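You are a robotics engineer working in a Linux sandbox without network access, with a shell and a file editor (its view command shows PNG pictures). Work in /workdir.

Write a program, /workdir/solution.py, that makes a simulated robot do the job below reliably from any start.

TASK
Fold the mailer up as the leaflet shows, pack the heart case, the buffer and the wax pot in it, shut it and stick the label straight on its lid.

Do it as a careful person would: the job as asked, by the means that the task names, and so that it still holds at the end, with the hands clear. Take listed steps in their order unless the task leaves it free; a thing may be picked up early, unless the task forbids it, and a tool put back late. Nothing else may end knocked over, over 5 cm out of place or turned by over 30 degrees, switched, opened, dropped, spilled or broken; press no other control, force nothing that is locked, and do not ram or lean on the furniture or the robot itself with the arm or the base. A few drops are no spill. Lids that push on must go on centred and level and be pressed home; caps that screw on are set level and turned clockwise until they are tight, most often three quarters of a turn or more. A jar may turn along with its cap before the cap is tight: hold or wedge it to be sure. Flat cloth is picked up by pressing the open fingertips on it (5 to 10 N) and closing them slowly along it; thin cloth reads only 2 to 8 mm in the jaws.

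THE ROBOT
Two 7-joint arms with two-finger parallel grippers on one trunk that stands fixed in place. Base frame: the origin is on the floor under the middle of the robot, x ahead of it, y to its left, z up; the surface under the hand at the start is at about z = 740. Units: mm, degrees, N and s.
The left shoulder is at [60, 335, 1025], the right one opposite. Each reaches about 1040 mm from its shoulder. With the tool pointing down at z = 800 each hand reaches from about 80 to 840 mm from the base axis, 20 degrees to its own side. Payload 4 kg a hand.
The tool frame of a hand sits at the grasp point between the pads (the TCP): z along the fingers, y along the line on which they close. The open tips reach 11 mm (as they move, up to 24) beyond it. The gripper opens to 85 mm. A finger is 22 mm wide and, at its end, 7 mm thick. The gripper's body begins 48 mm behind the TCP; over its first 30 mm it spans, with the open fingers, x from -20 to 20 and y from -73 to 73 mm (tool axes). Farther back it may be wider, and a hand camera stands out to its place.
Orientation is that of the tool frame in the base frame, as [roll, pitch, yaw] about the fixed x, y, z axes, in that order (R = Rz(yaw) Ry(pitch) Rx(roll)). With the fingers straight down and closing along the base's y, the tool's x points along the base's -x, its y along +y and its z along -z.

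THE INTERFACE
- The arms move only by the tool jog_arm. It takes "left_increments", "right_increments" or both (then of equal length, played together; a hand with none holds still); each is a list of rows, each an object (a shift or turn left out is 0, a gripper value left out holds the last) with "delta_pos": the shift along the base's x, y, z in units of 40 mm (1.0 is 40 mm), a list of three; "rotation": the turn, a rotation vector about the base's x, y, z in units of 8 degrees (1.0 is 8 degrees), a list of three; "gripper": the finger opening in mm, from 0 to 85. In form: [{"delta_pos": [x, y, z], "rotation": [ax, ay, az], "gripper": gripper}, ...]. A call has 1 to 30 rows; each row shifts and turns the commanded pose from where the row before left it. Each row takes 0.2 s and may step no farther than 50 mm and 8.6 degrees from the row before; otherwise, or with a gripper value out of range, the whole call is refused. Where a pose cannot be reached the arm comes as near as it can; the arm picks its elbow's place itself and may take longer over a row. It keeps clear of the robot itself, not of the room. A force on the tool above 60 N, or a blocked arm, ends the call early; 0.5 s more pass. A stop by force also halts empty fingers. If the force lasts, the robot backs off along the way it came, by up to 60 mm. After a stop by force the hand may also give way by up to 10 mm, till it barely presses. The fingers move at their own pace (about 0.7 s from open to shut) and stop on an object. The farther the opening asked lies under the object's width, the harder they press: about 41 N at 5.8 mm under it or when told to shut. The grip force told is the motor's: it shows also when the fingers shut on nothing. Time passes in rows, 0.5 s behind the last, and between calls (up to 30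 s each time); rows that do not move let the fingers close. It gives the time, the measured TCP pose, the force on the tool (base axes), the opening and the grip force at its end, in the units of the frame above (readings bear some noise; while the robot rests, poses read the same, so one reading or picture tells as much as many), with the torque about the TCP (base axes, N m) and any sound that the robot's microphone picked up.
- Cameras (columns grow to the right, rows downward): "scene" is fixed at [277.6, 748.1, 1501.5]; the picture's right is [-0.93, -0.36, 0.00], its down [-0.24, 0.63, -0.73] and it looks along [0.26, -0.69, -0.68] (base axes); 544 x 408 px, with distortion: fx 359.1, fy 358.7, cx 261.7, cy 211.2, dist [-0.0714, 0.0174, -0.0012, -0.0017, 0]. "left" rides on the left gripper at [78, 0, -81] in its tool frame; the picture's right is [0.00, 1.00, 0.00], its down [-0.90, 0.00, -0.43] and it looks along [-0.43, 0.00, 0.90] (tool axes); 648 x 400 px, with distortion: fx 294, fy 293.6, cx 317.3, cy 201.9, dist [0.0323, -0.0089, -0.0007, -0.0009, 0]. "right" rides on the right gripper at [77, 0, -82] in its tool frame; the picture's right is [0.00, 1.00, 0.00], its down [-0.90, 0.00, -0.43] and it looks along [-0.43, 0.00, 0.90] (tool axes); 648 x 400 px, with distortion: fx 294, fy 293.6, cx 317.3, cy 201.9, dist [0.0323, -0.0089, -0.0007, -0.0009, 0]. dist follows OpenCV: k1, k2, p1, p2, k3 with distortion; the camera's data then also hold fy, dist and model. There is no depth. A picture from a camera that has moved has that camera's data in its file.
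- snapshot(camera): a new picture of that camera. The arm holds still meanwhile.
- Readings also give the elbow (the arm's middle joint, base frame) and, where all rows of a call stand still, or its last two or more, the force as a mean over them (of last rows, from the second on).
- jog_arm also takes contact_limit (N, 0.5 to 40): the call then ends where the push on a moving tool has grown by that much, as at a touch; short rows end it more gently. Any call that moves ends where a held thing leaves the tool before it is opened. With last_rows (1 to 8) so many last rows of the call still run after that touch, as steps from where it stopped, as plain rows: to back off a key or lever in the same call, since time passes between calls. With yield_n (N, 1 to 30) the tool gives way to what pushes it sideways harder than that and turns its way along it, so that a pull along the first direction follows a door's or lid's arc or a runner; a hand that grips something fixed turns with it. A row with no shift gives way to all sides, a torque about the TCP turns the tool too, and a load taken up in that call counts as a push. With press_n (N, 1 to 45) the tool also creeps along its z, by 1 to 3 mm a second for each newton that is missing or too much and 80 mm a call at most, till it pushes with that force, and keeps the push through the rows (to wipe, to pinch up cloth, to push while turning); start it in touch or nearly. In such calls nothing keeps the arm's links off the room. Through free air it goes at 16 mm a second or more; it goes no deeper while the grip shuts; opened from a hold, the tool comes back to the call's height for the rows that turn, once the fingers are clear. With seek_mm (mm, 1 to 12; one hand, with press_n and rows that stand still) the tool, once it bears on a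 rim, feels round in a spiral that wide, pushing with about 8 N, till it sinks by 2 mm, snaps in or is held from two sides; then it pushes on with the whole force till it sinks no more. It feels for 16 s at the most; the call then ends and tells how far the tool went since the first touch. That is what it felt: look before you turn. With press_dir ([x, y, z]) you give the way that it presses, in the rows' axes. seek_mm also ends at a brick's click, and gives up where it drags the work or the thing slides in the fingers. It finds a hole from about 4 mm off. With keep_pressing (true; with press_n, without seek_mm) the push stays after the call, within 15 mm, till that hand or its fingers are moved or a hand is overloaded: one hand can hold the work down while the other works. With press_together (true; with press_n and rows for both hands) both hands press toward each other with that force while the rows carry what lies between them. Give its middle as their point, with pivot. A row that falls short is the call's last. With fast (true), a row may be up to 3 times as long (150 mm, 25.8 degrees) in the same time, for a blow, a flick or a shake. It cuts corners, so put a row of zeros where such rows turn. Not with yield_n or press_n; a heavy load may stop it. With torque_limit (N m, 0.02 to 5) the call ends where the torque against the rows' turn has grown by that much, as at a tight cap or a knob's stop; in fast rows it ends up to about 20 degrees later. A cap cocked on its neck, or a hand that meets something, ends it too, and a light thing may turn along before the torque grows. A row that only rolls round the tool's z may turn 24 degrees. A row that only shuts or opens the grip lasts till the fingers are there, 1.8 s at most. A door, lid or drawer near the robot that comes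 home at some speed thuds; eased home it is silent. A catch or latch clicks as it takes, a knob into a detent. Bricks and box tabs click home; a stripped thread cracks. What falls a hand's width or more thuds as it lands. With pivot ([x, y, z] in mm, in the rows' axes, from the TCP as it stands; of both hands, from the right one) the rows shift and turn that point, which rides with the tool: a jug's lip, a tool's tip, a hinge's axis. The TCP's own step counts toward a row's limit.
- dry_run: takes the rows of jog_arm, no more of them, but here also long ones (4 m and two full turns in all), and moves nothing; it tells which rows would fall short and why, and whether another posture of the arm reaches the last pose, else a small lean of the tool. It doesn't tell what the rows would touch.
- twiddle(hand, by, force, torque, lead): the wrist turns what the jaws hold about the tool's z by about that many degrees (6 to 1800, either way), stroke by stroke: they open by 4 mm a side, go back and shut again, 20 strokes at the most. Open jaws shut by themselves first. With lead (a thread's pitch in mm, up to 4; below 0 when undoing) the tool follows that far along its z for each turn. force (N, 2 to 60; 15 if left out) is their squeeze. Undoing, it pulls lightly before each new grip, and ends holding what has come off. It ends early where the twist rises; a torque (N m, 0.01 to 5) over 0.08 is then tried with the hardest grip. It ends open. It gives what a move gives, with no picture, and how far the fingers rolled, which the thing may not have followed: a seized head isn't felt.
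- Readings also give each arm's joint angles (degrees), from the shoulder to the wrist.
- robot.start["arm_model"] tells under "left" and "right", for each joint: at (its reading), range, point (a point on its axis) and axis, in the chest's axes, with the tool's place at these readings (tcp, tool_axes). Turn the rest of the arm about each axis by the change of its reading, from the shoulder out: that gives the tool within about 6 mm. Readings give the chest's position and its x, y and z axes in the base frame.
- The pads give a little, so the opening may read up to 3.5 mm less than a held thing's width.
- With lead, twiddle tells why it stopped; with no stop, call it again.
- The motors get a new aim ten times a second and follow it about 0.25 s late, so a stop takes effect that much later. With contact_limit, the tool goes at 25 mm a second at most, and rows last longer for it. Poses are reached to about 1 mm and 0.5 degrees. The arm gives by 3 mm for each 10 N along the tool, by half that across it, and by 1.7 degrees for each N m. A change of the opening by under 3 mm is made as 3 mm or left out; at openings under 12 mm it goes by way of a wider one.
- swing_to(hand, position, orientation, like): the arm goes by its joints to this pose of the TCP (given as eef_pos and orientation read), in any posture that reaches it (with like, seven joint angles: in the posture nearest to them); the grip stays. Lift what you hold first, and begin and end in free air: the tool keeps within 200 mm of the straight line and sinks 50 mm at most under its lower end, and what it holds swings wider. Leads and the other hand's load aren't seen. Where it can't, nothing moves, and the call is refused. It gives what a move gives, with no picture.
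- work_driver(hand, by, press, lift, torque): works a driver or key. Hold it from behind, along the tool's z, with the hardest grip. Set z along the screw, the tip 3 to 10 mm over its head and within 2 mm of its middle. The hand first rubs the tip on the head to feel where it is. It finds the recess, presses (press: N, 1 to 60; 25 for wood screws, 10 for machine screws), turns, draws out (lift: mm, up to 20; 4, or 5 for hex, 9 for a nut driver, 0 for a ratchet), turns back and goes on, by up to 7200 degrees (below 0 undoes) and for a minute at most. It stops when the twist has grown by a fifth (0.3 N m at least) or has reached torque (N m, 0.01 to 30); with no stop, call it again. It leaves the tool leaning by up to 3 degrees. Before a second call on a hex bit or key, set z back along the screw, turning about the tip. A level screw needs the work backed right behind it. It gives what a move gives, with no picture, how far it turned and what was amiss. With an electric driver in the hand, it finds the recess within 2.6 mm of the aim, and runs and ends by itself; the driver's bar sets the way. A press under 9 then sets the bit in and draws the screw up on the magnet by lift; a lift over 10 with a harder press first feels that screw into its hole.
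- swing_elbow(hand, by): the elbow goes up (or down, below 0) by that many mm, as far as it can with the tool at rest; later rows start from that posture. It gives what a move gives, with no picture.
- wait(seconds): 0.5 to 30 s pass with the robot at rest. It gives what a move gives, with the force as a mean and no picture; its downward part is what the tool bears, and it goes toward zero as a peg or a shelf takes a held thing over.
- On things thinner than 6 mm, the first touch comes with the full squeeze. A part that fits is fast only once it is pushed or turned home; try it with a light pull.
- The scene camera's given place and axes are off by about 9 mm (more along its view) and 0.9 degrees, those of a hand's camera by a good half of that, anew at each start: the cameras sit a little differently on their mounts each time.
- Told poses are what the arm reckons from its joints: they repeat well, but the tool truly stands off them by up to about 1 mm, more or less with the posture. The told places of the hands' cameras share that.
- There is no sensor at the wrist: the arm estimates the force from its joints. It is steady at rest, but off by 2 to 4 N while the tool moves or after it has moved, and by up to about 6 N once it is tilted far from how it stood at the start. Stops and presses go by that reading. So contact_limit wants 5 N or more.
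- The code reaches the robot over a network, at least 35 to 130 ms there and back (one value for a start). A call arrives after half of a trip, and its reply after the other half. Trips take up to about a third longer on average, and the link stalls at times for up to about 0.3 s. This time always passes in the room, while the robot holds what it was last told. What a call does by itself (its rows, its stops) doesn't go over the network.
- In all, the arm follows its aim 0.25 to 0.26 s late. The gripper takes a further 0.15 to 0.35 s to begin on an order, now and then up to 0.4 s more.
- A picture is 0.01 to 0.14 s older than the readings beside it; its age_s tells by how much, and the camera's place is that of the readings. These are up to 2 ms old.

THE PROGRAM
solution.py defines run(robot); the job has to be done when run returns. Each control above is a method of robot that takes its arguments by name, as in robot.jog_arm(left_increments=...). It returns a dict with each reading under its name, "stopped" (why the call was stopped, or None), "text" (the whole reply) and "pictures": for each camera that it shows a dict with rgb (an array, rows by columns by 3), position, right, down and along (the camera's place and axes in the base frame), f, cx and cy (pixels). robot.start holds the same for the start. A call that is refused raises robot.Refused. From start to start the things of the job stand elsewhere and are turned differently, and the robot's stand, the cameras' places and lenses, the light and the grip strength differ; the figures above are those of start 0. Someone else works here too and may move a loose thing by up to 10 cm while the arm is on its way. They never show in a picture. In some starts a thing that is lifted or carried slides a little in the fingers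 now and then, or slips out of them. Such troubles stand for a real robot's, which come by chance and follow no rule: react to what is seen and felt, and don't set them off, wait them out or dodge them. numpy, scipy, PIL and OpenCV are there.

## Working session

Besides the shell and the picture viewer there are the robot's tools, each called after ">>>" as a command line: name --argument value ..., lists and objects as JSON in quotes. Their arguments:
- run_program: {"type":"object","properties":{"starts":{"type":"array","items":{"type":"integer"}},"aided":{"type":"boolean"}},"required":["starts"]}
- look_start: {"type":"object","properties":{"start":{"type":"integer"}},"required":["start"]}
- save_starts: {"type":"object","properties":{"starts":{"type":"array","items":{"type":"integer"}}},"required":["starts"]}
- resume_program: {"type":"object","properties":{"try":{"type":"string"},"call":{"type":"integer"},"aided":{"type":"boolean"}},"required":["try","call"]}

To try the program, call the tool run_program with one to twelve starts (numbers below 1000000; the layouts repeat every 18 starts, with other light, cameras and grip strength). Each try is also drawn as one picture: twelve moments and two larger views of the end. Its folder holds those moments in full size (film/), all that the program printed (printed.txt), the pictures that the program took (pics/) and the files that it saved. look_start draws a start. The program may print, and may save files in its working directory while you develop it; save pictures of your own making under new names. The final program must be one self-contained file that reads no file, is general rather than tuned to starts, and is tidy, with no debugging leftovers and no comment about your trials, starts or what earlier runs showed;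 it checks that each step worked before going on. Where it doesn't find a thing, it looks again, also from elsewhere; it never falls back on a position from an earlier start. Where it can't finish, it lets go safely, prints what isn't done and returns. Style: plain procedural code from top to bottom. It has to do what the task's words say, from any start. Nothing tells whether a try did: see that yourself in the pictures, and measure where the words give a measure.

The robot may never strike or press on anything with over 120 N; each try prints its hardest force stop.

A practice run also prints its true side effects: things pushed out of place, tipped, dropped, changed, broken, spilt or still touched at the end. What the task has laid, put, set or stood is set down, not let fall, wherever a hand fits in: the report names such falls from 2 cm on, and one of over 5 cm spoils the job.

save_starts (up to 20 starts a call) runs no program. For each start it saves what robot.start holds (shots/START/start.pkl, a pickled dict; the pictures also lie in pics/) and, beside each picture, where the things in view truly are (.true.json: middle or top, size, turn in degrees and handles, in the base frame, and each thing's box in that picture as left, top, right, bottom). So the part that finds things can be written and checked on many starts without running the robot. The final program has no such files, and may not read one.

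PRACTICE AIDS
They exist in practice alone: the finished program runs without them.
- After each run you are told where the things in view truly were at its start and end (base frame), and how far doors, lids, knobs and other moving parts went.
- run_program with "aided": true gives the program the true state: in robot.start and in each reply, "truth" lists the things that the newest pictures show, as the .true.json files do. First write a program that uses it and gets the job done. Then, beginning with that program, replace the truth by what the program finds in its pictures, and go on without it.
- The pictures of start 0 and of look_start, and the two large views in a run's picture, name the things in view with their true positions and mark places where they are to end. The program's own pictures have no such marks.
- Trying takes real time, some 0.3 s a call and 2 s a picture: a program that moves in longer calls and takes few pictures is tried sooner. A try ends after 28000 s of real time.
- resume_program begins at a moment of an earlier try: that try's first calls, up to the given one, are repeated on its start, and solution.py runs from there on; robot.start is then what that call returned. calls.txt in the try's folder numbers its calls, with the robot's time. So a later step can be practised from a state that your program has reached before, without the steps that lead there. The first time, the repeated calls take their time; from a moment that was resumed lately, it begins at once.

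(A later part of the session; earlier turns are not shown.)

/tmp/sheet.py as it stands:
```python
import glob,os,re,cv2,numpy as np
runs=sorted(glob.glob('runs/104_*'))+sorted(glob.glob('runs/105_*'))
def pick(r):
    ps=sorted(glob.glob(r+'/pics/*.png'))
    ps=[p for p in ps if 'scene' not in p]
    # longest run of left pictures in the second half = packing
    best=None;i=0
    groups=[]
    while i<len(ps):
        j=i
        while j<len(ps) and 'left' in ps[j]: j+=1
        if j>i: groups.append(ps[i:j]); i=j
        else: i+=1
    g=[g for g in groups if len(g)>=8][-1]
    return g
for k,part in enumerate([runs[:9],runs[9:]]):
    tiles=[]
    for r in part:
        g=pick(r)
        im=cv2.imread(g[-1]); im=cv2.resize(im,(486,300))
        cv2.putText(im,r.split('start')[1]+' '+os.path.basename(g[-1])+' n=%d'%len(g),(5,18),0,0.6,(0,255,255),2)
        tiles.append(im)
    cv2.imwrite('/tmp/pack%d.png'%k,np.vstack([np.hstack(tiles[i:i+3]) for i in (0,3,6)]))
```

View /tmp/pack0.png

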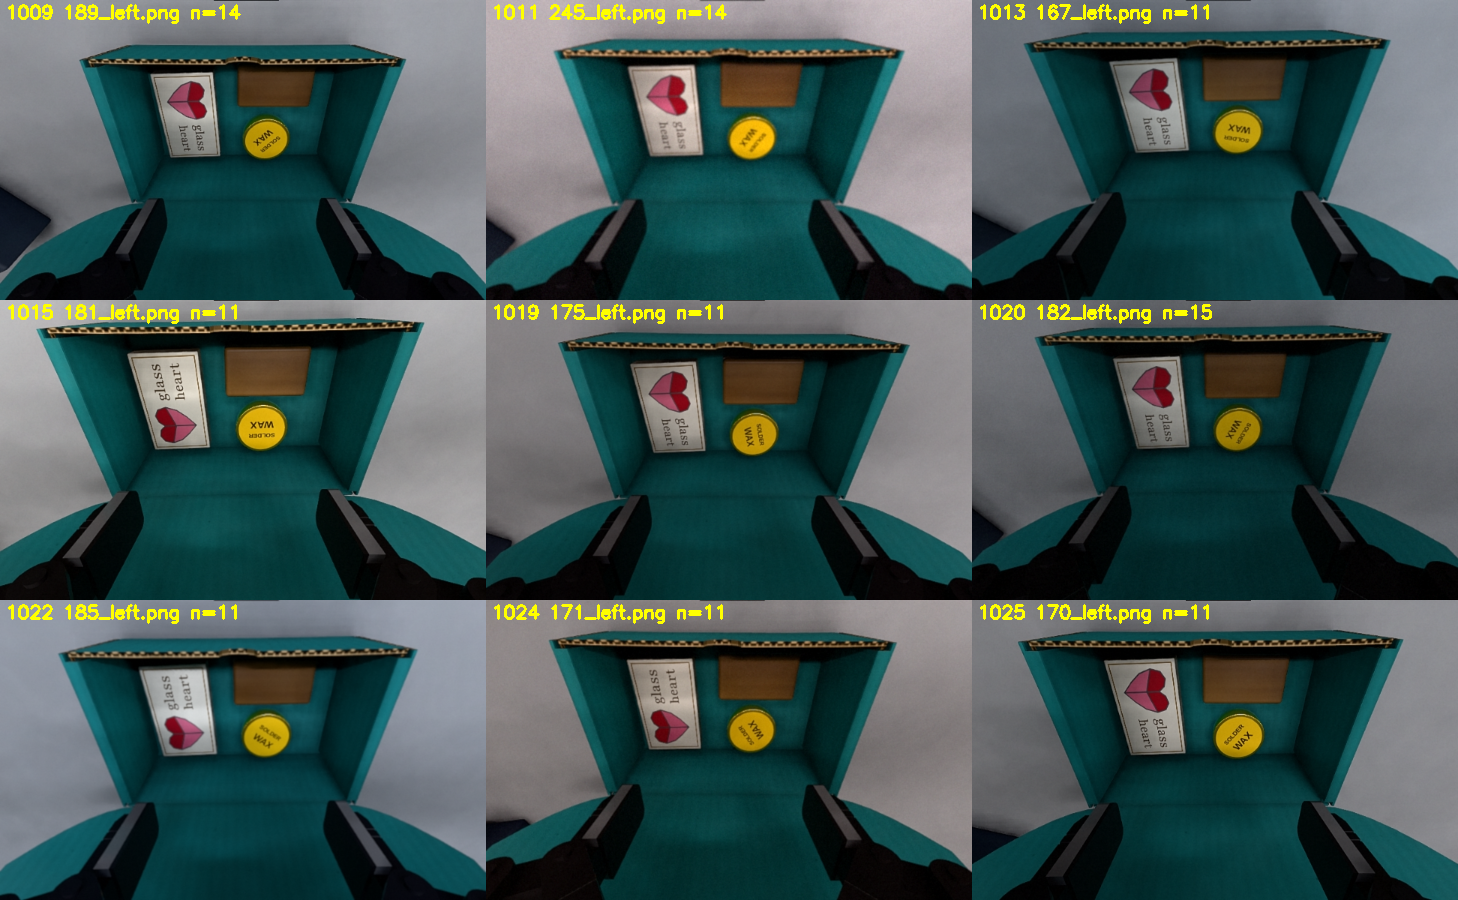

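View /tmp/pack1.png

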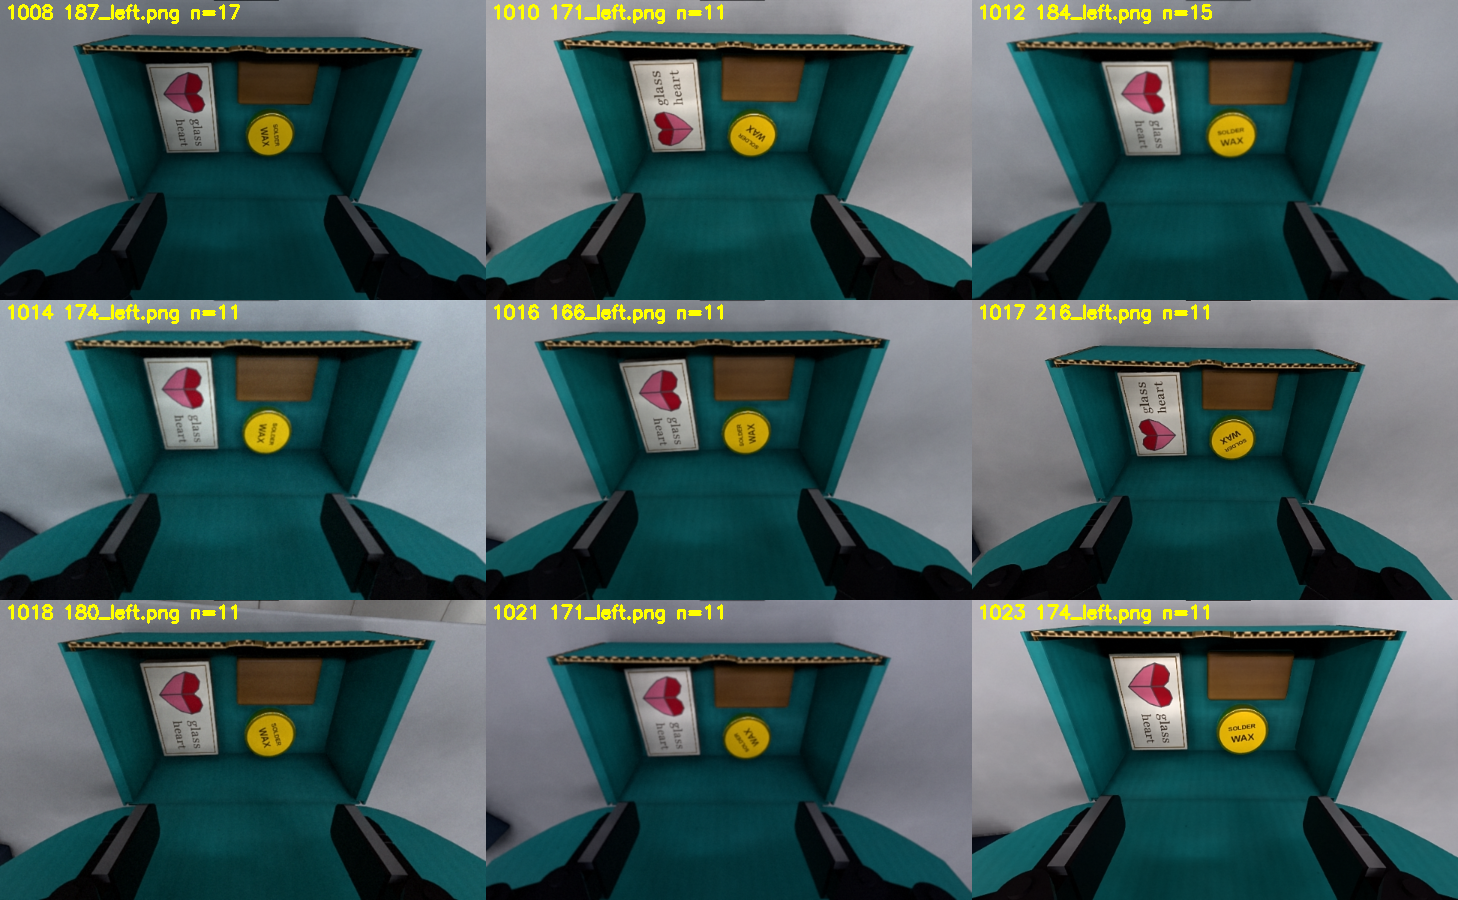

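```bash
cd /workdir; cat > /tmp/sheet2.py <<'E'
import glob,os,cv2,numpy as np
exec(open('/tmp/sheet.py').read().split('for k,part')[0])
for name,sel in (('x0',['1008','1012']),('x1',['1009','1011','1020'])):
    rows=[]
    for r in runs:
        if r[-4:] not in sel: continue
        g=pick(r); t=[]
        for p in g:
            im=cv2.resize(cv2.imread(p),(270,167)); cv2.putText(im,r[-4:]+' '+os.path.basename(p)[:3],(3,14),0,0.5,(0,255,255),1); t.append(im)
        while len(t)%6: t.append(np.zeros((167,270,3),np.uint8))
        rows+= [np.hstack(t[i:i+6]) for i in range(0,len(t),6)]
    cv2.imwrite('/tmp/%s.png'%name,np.vstack(rows))
t=[]
for r in runs:
    p=sorted(glob.glob(r+'/pics/*_right.png'))[-1]
    im=cv2.resize(cv2.imread(p)[0:300,120:560],(264,180)); cv2.putText(im,r[-4:],(3,14),0,0.5,(0,255,255),1); t.append(im)
cv2.imwrite('/tmp/end.png',np.vstack([np.hstack(t[i:i+6]) for i in (0,6,12)]))
E
python /tmp/sheet2.py; cat src/40*.py | head -220; ls src
```

```text
# ---------------------------------------------------------------- packing

# width in the fingers, angle of the hand to the thing, tilt of the hand as it grips
GRIP = {"heart case": (56, 0, 6), "buffer": (70, 90, 0), "wax pot": (50, None, 19)}
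# the hand's lean to the right, which keeps it off the side walls, and the way of its fingertips into the box
STOW = {"heart case": (-20, [(-5, -35, 108), (4, -47, 75), (4, -47, 18.5)]),
        "buffer": (15, [(-26, 25, 105), (-26, 29, 70), (-26, 29, 16)]),
        "wax pot": (10, [(0, 25, 115), (20, 28, 90), (27, 28, 14.5)])}
LANE = 265  # things are carried along this v, round the upright lid
WING_LANE = 70  # the wings come down beyond this v
PARKED = at(-20, -250, 200, lean(30, 0, 20, -1), 14)


def grip_angle(name):
    """The angle, in the mailer's frame, at which the left hand grips a thing."""
    distance, bearing = polar(S.where[name])
    least = bearing + 15
    if name == "wax pot":
        return least + np.interp(distance, [380, 480], [80, 10]) - S.frame[2]
    return least + (S.where[name][2] + GRIP[name][1] - least) % 180 - S.frame[2]


def holds(name):
    return abs(opening("left") - GRIP[name][0]) < 3


def grip_pose(name, w, g):
    """The left hand over a thing, in the attitude to grip it."""
    width, _, tilt = GRIP[name]
    u, v, _ = local((*S.where[name][:2], TABLE), S.frame)
    return jaws(at(u, v, w + 11 * sin(tilt), rz(grip_angle(name)) * ry(-tilt), width), g)


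def pick_up(name):
    """Grip a thing on the table; False if it has gone from under the hand."""
    width = GRIP[name][0]
    wide = min(85, width + 22)
    look_closely(name)
    if room(name, S.where[name][:2], S.where) < -12:
        draw_aside(name, free_spots(name, S.where)[0][0])
    move(left=grip_pose(name, 70, wide))
    expected, S.where[name] = grip_pose(name, 70, wide), find(look("left"), name) or S.where[name]
    shift, turn = difference(expected, grip_pose(name, 70, wide))
    if np.linalg.norm(shift) > 15 or np.linalg.norm(turn) > 15:
        return False
    move(left=[grip_pose(name, 30, wide), grip_pose(name, 5, wide)], step=25)
    if held_up("left") < 3.5:
        grip("left", width - 6)
        if holds(name):
            return True
        grip("left", wide)
    move(left=grip_pose(name, 70, wide))
    return False


def carry(name, path, step=45):
    move(left=[jaws(pose, GRIP[name][0] - 6) for pose in path], step=step, loaded=True)
    if not holds(name):
        raise Trouble(f"the {name} has slipped out")


def stow(name):
    """Carry the gripped thing low round the upright lid and set it down in the box.

    If the way is blocked, the thing is put back where it lay.  False if it was not set down in the box.
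    """
    width, _, tilt = GRIP[name]
    slant, way = STOW[name]
    level = ry(-tilt)
    gripped = aim("left")
    lifted = shifted(gripped, (0, 0, 28))
    aside = shifted(lifted, (0, max(0, LANE - lifted[0][1]), 0))
    halfway = at(aside[0][0] / 2, (aside[0][1] + LANE) / 2, 38, rz(grip_angle(name) / 2) * level, width)
    low = [lifted, aside, halfway, at(-15, LANE, 42, level, width)]
    high = [at(-15, 200, 118, level, width), at(-15, 0, 118, level, width)]
    down = [at(*point, rx(slant) * level, width) for point in way]
    done = [gripped]
    try:
        for path in (low, high):
            carry(name, path)
            done += path
        if not refit("left", [BOX], [LID_UP], tolerance=2.5):
            seek_mailer(-1, [BOX], [LID_UP])
            raise Trouble("the box has been moved")
        carry(name, down[:-1])
        done += down[:-1]
        carry(name, down[-1:], 15)
    except Trouble:
        if holds(name):
            carry(name, [shifted(aim("left"), (0, 0, 15))] + done[::-1])
            grip("left", width + 14)
        else:
            S.where[name] = (*S.aim["left"][0][:2], 0)
        move(left=shifted(aim("left"), (0, 0, 145 - aim("left")[0][2])))
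        return False
    grip("left", width + 5)
    move(left=[jaws(pose, width + 5) for pose in down[1::-1] + high[1:]], step=30)
    return True


def packed():
    """The things that show in the box, each with the points (u, v) of its top."""
    move(left=at(8, 0, 135, ry(-7), 85))
    refit("left", [BOX], [LID_UP], tolerance=1.5)
    picture = look("left")
    grid = np.mgrid[-52:56, -86:87, 19:20].reshape(3, -1).T
    pixels = project(picture, placed(grid, S.frame)).reshape(108, 173, 2)
    tops = {}
    for name in THINGS:
        patches = cv2.connectedComponents(sample(np.uint8(colour_masks(picture, name)[-1]), pixels))[1].ravel()
        sizes = np.bincount(patches, minlength=2)[1:]
        if sizes.max() > 700:
            tops[name] = grid[patches == sizes.argmax() + 1, :2]
    return tops


def steady_pose(w):
    """One finger on top of the right wall."""
    return at(-15, -97, w, lean(35, 0, 0, -1), 14, 7)


def steady_box(others):
    move(right=steady_pose(115))
    refit("right", [BOX], others, tolerance=3)
    move(right=steady_pose(82))
    move(right=steady_pose(63), step=6)


def draw_off_wall(top):
    """While the box is held, press on a thing and draw it off the side wall where a wing has to pass."""
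    u, v = np.mean([top.min(axis=0), top.max(axis=0)], axis=0)
    end = v - np.sign(v) * (abs(top[:, 1]).max() - WING_LANE + 5)
    turn = rx(27 * np.sign(v)) * ry(-np.interp(u, [-10, 30], [0, 20]))
    move(left=[at(u - 10, v / 2, 110, turn), at(u, v, 60, turn), at(u, v, 29, turn)])
    steady_box([LID_UP])
    move(left=[at(u, v, 16, turn), at(u, end, 16, turn), at(u, end, 29, turn)], step=6)
    move([at(u, end, 60, turn), at(u - 10, end / 2, 110, turn)], [steady_pose(115), PARKED])


def over_box():
    u, v, _ = aim("left")[0]
    return u < 45 and v < 170


def pack():
    high = at(-30, 200, 320, rz(140), 85)
    move([backed(aim("left"), 30), high], [backed(aim("right"), 30), PARKED])
    swing("left", at(-30, LANE, 320, rz(90), 85), [0, 15, -20, 90, 5, 75, 80])
    for name in THINGS:
        for _ in range(6):
            if over_box() or aim("left")[0][2] > 300:
                move(left=at(-15, LANE, 140, rz(80), 85))
            if pick_up(name) and (stow(name) or over_box() and name in packed()):
                break
        else:
            raise Trouble(f"the {name} could not be packed")
        del S.where[name]
    for _ in range(4):
        tops = packed()
        if len(tops) < len(THINGS):
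            raise Trouble(f"the box does not show the {' or the '.join(set(THINGS) - set(tops))}")
        top = max(tops.values(), key=lambda points: abs(points[:, 1]).max())
        if abs(top[:, 1]).max() <= WING_LANE:
            return
        draw_off_wall(top)
    raise Trouble("the things leave no room for the wings")


10_motion.py
15_shapes.py
20_vision.py
22_find.py
25_survey.py
30_fold.py
35_plan.py
40_pack.py
50_shut.py
60_label.py
90_run.py
```

View /tmp/x0.png

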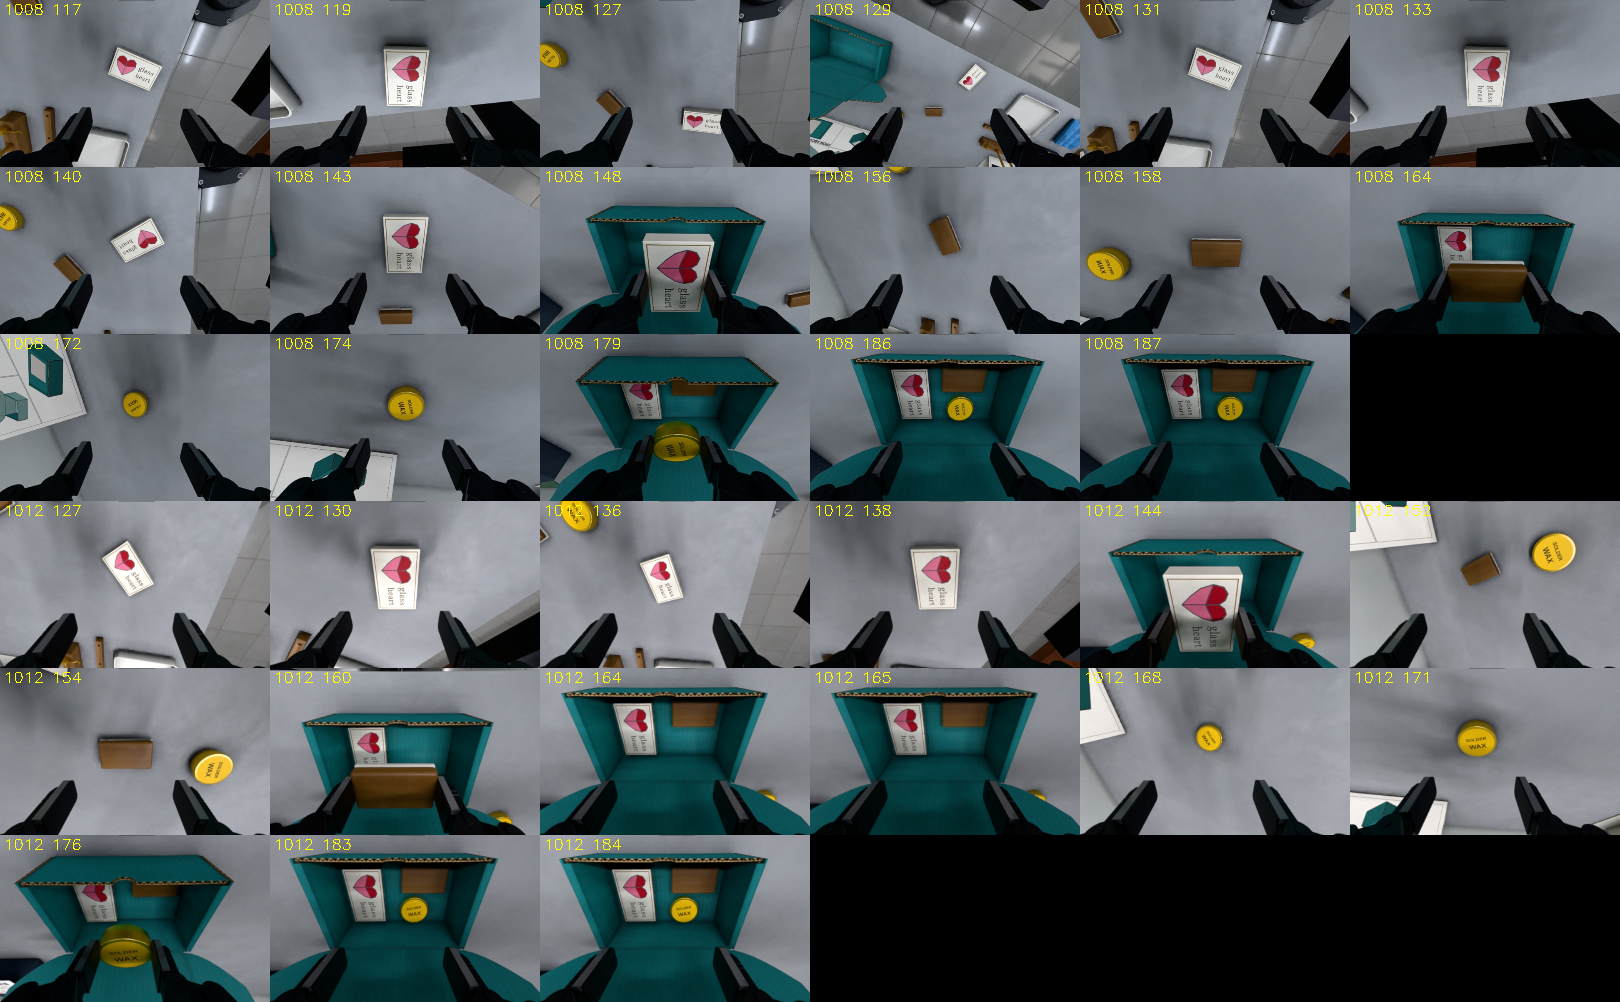

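View /tmp/x1.png

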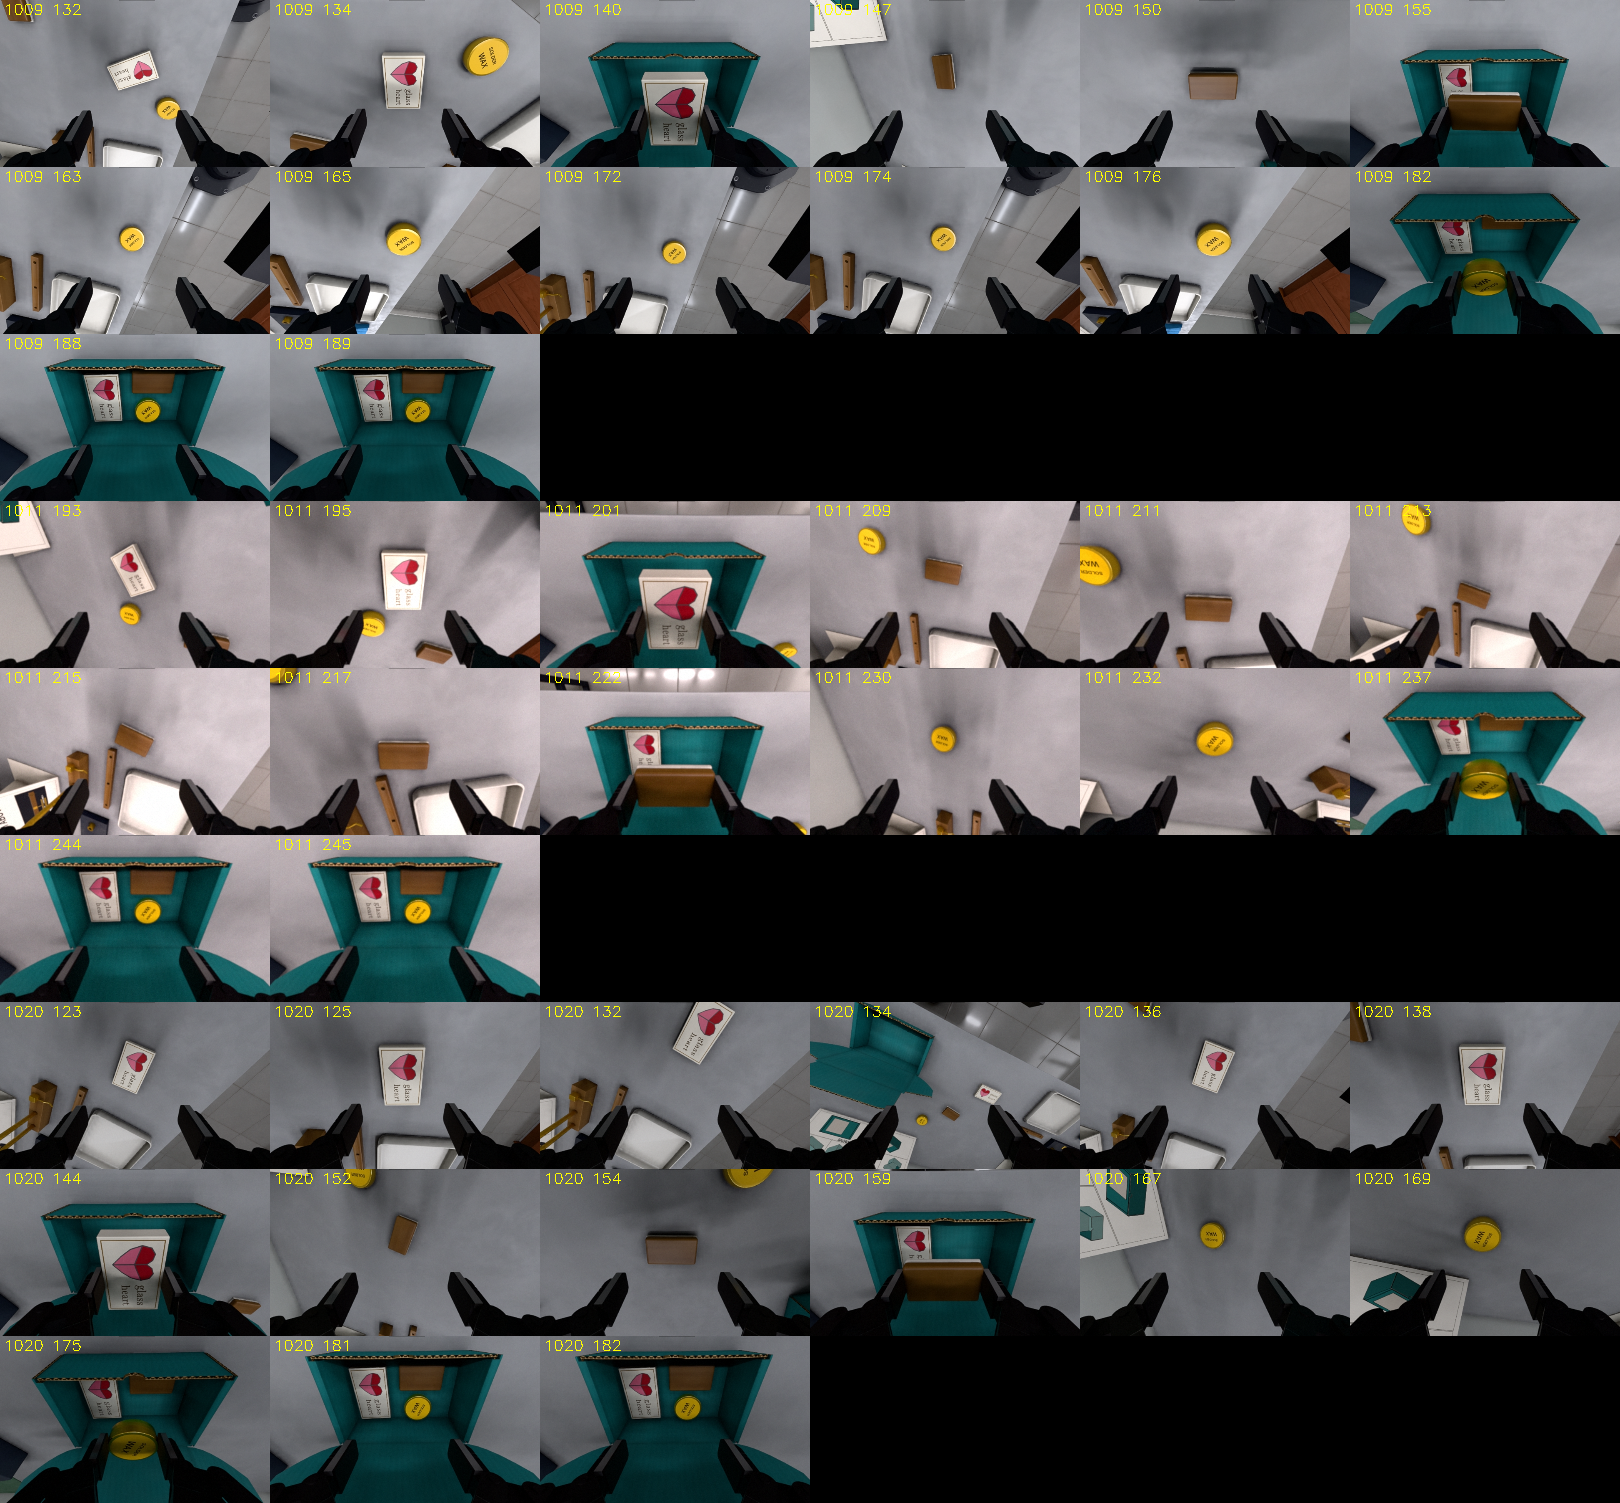

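View /tmp/end.png

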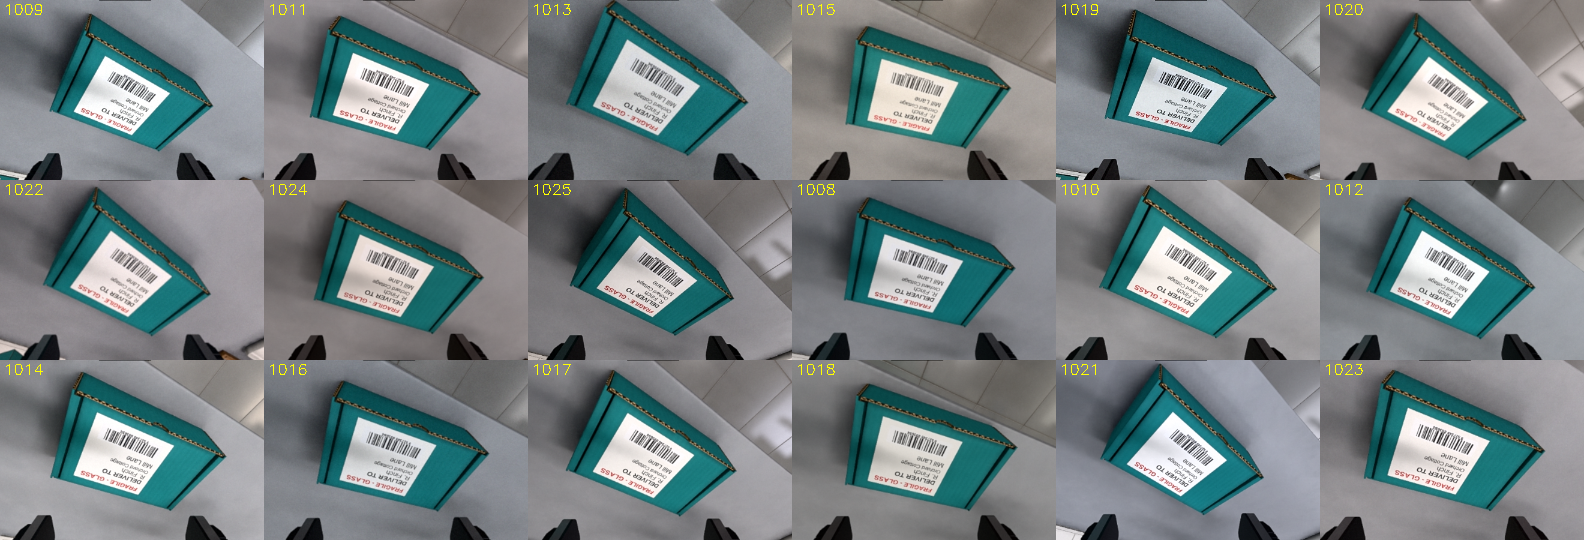

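>>> run_program --starts '[54000,54019,54038,54057,54076,54095,54114,54133,54152,54171,54190,54209]'

```text
start 54000: the program ran to its end; ended at 432 s after 220 calls; force stops 0; side effects: none; picture: runs/106_start54000/film.png
truly, at the start (base frame, mm): mailer middle [517.0, -25.0, 741.0], turned -106.0 degrees; heart case middle [440.0, 415.0, 748.0], turned 170.0 degrees; mailer inside top [520.0, -26.0, 743.0], turned -106.0 degrees; buffer middle [646.0, 325.0, 748.0], turned 115.0 degrees; wax pot middle [730.0, 191.0, 748.0], turned 25.0 degrees; label middle [691.0, -386.0, 815.0], turned -65.0 degrees; mailer left inner wall middle [578.0, 183.0, 741.0], turned to 0.0 degrees (shut 90.0, open 0.0); mailer left wall top middle [567.0, 145.0, 741.0], turned to 0.0 degrees (shut 90.0, open 0.0); mailer left front ear middle [460.0, 118.0, 741.0], turned to -0.0 degrees (shut 90.0, open 0.0); mailer right outer wall middle [478.0, -155.0, 741.0], turned to -0.0 degrees (shut 90.0, open 0.0); mailer right front ear middle [391.0, -114.0, 741.0], turned to -0.0 degrees (shut 90.0, open 0.0); mailer left outer wall middle [555.0, 105.0, 741.0], turned to -0.0 degrees (shut 90.0, open 0.0); mailer right wall top middle [466.0, -195.0, 741.0], turned to 0.0 degrees (shut 90.0, open 0.0); mailer right inner wall middle [455.0, -233.0, 741.0], turned to 0.0 degrees (shut 90.0, open 0.0); mailer front wall middle [424.0, 2.0, 741.0], turned to -0.0 degrees (shut 90.0, open 0.0); mailer right back ear middle [573.0, -168.0, 741.0], turned to 0.0 degrees (shut 90.0, open 0.0)
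truly, at the end (base frame, mm): mailer middle [512.0, -6.0, 741.0], turned -86.0 degrees; label middle [511.0, -27.0, 816.0], turned -86.0 degrees; mailer lid middle [513.0, -6.0, 814.0], turned to 91.5 degrees (shut 90.0, open 0.0); mailer left wall top middle [505.0, 88.0, 816.0], turned to 91.2 degrees (shut 90.0, open 0.0); mailer right wall top middle [520.0, -101.0, 817.0], turned to 90.0 degrees (shut 90.0, open 0.0); mailer right lid wing middle [521.0, -88.0, 787.0], turned to 99.6 degrees (shut 90.0, open 0.0); mailer front wall middle [453.0, -11.0, 779.0], turned to 89.4 degrees (shut 90.0, open 0.0); mailer tuck flap middle [456.0, -11.0, 778.0], turned to 88.2 degrees (shut 90.0, open 0.0); mailer left lid wing middle [508.0, 76.0, 787.0], turned to 99.7 degrees (shut 90.0, open 0.0); mailer left outer wall middle [505.0, 92.0, 779.0], turned to 89.6 degrees (shut 90.0, open 0.0); mailer right front ear middle [487.0, -104.0, 778.0], turned to 89.5 degrees (shut 90.0, open 0.0); mailer right inner wall middle [519.0, -98.0, 780.0], turned to 89.4 degrees (shut 90.0, open 0.0); mailer left inner wall middle [505.0, 85.0, 779.0], turned to 88.2 degrees (shut 90.0, open 0.0); mailer right outer wall middle [520.0, -105.0, 779.0], turned to 89.6 degrees (shut 90.0, open 0.0); mailer back wall middle [570.0, -2.0, 779.0], turned to 90.8 degrees (shut 90.0, open 0.0); label feeder middle [725.0, -370.0, 777.0], turned -65.0 degrees
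truly, parts that move: mailer left inner wall turns from 90 (shut) to 0 (open) degrees: 0 at the start, 0 to 106.9 on the way, 88.2 at the end; mailer left wall top turns from 90 (shut) to 0 (open) degrees: 0 at the start, 0 to 98.5 on the way, 91.2 at the end; mailer left front ear turns from 90 (shut) to 0 (open) degrees: -0 at the start, -33 to 156.9 on the way, 89.5 at the end; mailer right outer wall turns from 90 (shut) to 0 (open) degrees: -0 at the start, -0 to 90.4 on the way, 89.6 at the end; mailer right front ear turns from 90 (shut) to 0 (open) degrees: -0 at the start, -33 to 154.2 on the way, 89.5 at the end; mailer left outer wall turns from 90 (shut) to 0 (open) degrees: -0 at the start, -0 to 90.3 on the way, 89.6 at the end; mailer right wall top turns from 90 (shut) to 0 (open) degrees: 0 at the start, -0.2 to 92.9 on the way, 90 at the end; mailer right inner wall turns from 90 (shut) to 0 (open) degrees: 0 at the start, 0 to 111.5 on the way, 89.4 at the end
The mailer is folded, packed, shut and labelled.

start 54019: the program ran to its end; ended at 484 s after 239 calls; force stops 0; side effects: none; picture: runs/106_start54019/film.png
truly, at the start (base frame, mm): mailer middle [547.0, -29.0, 741.0], turned -99.0 degrees; heart case middle [464.0, 273.0, 748.0], turned 14.0 degrees; mailer inside top [551.0, -30.0, 743.0], turned -99.0 degrees; buffer middle [754.0, 204.0, 748.0], turned -91.0 degrees; wax pot middle [427.0, 455.0, 748.0], turned 60.0 degrees; label middle [622.0, -313.0, 815.0], turned -59.0 degrees; mailer right outer wall middle [526.0, -164.0, 741.0], turned to -0.0 degrees (shut 90.0, open 0.0); mailer right wall top middle [520.0, -204.0, 741.0], turned to 0.0 degrees (shut 90.0, open 0.0); mailer right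 inner wall middle [513.0, -244.0, 741.0], turned to 0.0 degrees (shut 90.0, open 0.0); mailer right front ear middle [434.0, -135.0, 741.0], turned to -0.0 degrees (shut 90.0, open 0.0); mailer right back ear middle [622.0, -164.0, 741.0], turned to 0.0 degrees (shut 90.0, open 0.0); label feeder middle [654.0, -294.0, 777.0], turned -59.0 degrees; mailer front wall middle [452.0, -14.0, 741.0], turned to -0.0 degrees (shut 90.0, open 0.0); mailer back wall middle [643.0, -45.0, 741.0], turned to -0.0 degrees (shut 90.0, open 0.0); mailer right lid wing middle [718.0, -173.0, 741.0], turned to 0.0 degrees (shut 90.0, open 0.0); mailer lid middle [737.0, -59.0, 741.0], turned to -0.0 degrees (shut 90.0, open 0.0)
truly, at the end (base frame, mm): mailer middle [499.0, 58.0, 741.0], turned -90.0 degrees; label middle [496.0, 37.0, 816.0], turned -91.0 degrees; mailer right wall top middle [498.0, -37.0, 816.0], turned to 93.0 degrees (shut 90.0, open 0.0); mailer lid middle [500.0, 58.0, 814.0], turned to 91.5 degrees (shut 90.0, open 0.0); mailer left wall top middle [500.0, 153.0, 816.0], turned to 92.6 degrees (shut 90.0, open 0.0); mailer right lid wing middle [501.0, -24.0, 787.0], turned to 99.9 degrees (shut 90.0, open 0.0); mailer right front ear middle [466.0, -37.0, 778.0], turned to 89.5 degrees (shut 90.0, open 0.0); mailer front wall middle [440.0, 59.0, 779.0], turned to 89.4 degrees (shut 90.0, open 0.0); mailer right inner wall middle [498.0, -33.0, 779.0], turned to 86.4 degrees (shut 90.0, open 0.0); mailer tuck flap middle [443.0, 59.0, 778.0], turned to 88.2 degrees (shut 90.0, open 0.0); mailer right outer wall middle [498.0, -40.0, 779.0], turned to 89.7 degrees (shut 90.0, open 0.0); mailer left outer wall middle [500.0, 157.0, 779.0], turned to 89.6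 degrees (shut 90.0, open 0.0); mailer left inner wall middle [500.0, 149.0, 779.0], turned to 86.9 degrees (shut 90.0, open 0.0); mailer left back ear middle [532.0, 153.0, 777.0], turned to 89.5 degrees (shut 90.0, open 0.0); mailer back wall middle [558.0, 58.0, 779.0], turned to 90.8 degrees (shut 90.0, open 0.0); label feeder middle [654.0, -294.0, 777.0], turned -59.0 degrees
truly, parts that move: mailer right outer wall turns from 90 (shut) to 0 (open) degrees: -0 at the start, -0 to 90.4 on the way, 89.7 at the end; mailer right wall top turns from 90 (shut) to 0 (open) degrees: 0 at the start, -0.2 to 93.8 on the way, 93 at the end; mailer right inner wall turns from 90 (shut) to 0 (open) degrees: 0 at the start, 0 to 110.3 on the way, 86.4 at the end; mailer right front ear turns from 90 (shut) to 0 (open) degrees: -0 at the start, -35.7 to 157.2 on the way, 89.5 at the end; mailer right back ear turns from 90 (shut) to 0 (open) degrees: 0 at the start, -1.2 to 156.2 on the way, 89.5 at the end; mailer front wall turns from 90 (shut) to 0 (open) degrees: -0 at the start, -0 to 149 on the way, 89.4 at the end; mailer back wall turns from 90 (shut) to 0 (open) degrees: -0 at the start, -0 to 91 on the way, 90.8 at the end; mailer right lid wing turns from 90 (shut) to 0 (open) degrees: 0 at the start, 0 to 172 on the way, 99.9 at the end
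The mailer is folded, packed, shut and labelled.

start 54038: the program ran to its end; ended at 441 s after 226 calls; force stops 0; side effects: none; picture: runs/106_start54038/film.png
truly, at the start (base frame, mm): mailer middle [528.0, -87.0, 742.0], turned -125.0 degrees; heart case middle [661.0, 343.0, 748.0], turned -104.0 degrees; mailer inside top [532.0, -89.0, 743.0], turned -125.0 degrees; buffer middle [494.0, 338.0, 748.0], turned 61.0 degrees; wax pot middle [576.0, 239.0, 748.0], turned -113.0 degrees; label middle [596.0, -393.0, 815.0], turned -104.0 degrees; mailer right outer wall middle [451.0, -199.0, 742.0], turned to -0.0 degrees (shut 90.0, open 0.0); mailer right back ear middle [537.0, -241.0, 742.0], turned to -0.0 degrees (shut 90.0, open 0.0); mailer back wall middle [608.0, -142.0, 742.0], turned to 0.0 degrees (shut 90.0, open 0.0); mailer right wall top middle [427.0, -232.0, 741.0], turned to 0.0 degrees (shut 90.0, open 0.0); mailer right front ear middle [381.0, -133.0, 742.0], turned to -0.0 degrees (shut 90.0, open 0.0); mailer right inner wall middle [405.0, -266.0, 741.0], turned to 0.0 degrees (shut 90.0, open 0.0); mailer right lid wing middle [620.0, -291.0, 741.0], turned to -0.0 degrees (shut 90.0, open 0.0); mailer front wall middle [449.0, -32.0, 742.0], turned to -0.0 degrees (shut 90.0, open 0.0); mailer lid middle [686.0, -196.0, 742.0], turned to -0.0 degrees (shut 90.0, open 0.0); brass hook middle [677.0, 565.0, 774.0], turned -90.0 degrees
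truly, at the end (base frame, mm): mailer middle [479.0, 20.0, 741.0], turned -94.0 degrees; label middle [475.0, -2.0, 816.0], turned -95.0 degrees; mailer right wall top middle [472.0, -75.0, 816.0], turned to 91.9 degrees (shut 90.0, open 0.0); mailer lid middle [480.0, 19.0, 814.0], turned to 91.5 degrees (shut 90.0, open 0.0); mailer left wall top middle [487.0, 114.0, 816.0], turned to 93.3 degrees (shut 90.0, open 0.0); mailer right lid wing middle [475.0, -63.0, 787.0], turned to 99.8 degrees (shut 90.0, open 0.0); mailer right inner wall middle [472.0, -72.0, 779.0], turned to 87.5 degrees (shut 90.0, open 0.0); mailer right front ear middle [439.0, -73.0, 778.0], turned to 89.5 degrees (shut 90.0, open 0.0); mailer left lid wing middle [488.0, 101.0, 787.0], turned to 99.7 degrees (shut 90.0, open 0.0); mailer right outer wall middle [472.0, -79.0, 779.0], turned to 89.6 degrees (shut 90.0, open 0.0); mailer left outer wall middle [487.0, 118.0, 779.0], turned to 89.7 degrees (shut 90.0, open 0.0); mailer front wall middle [420.0, 24.0, 779.0], turned to 89.4 degrees (shut 90.0, open 0.0); mailer tuck flap middle [423.0, 24.0, 778.0], turned to 88.2 degrees (shut 90.0, open 0.0); mailer left inner wall middle [486.0, 111.0, 779.0], turned to 86.1 degrees (shut 90.0, open 0.0); mailer back wall middle [538.0, 15.0, 779.0], turned to 90.8 degrees (shut 90.0, open 0.0)
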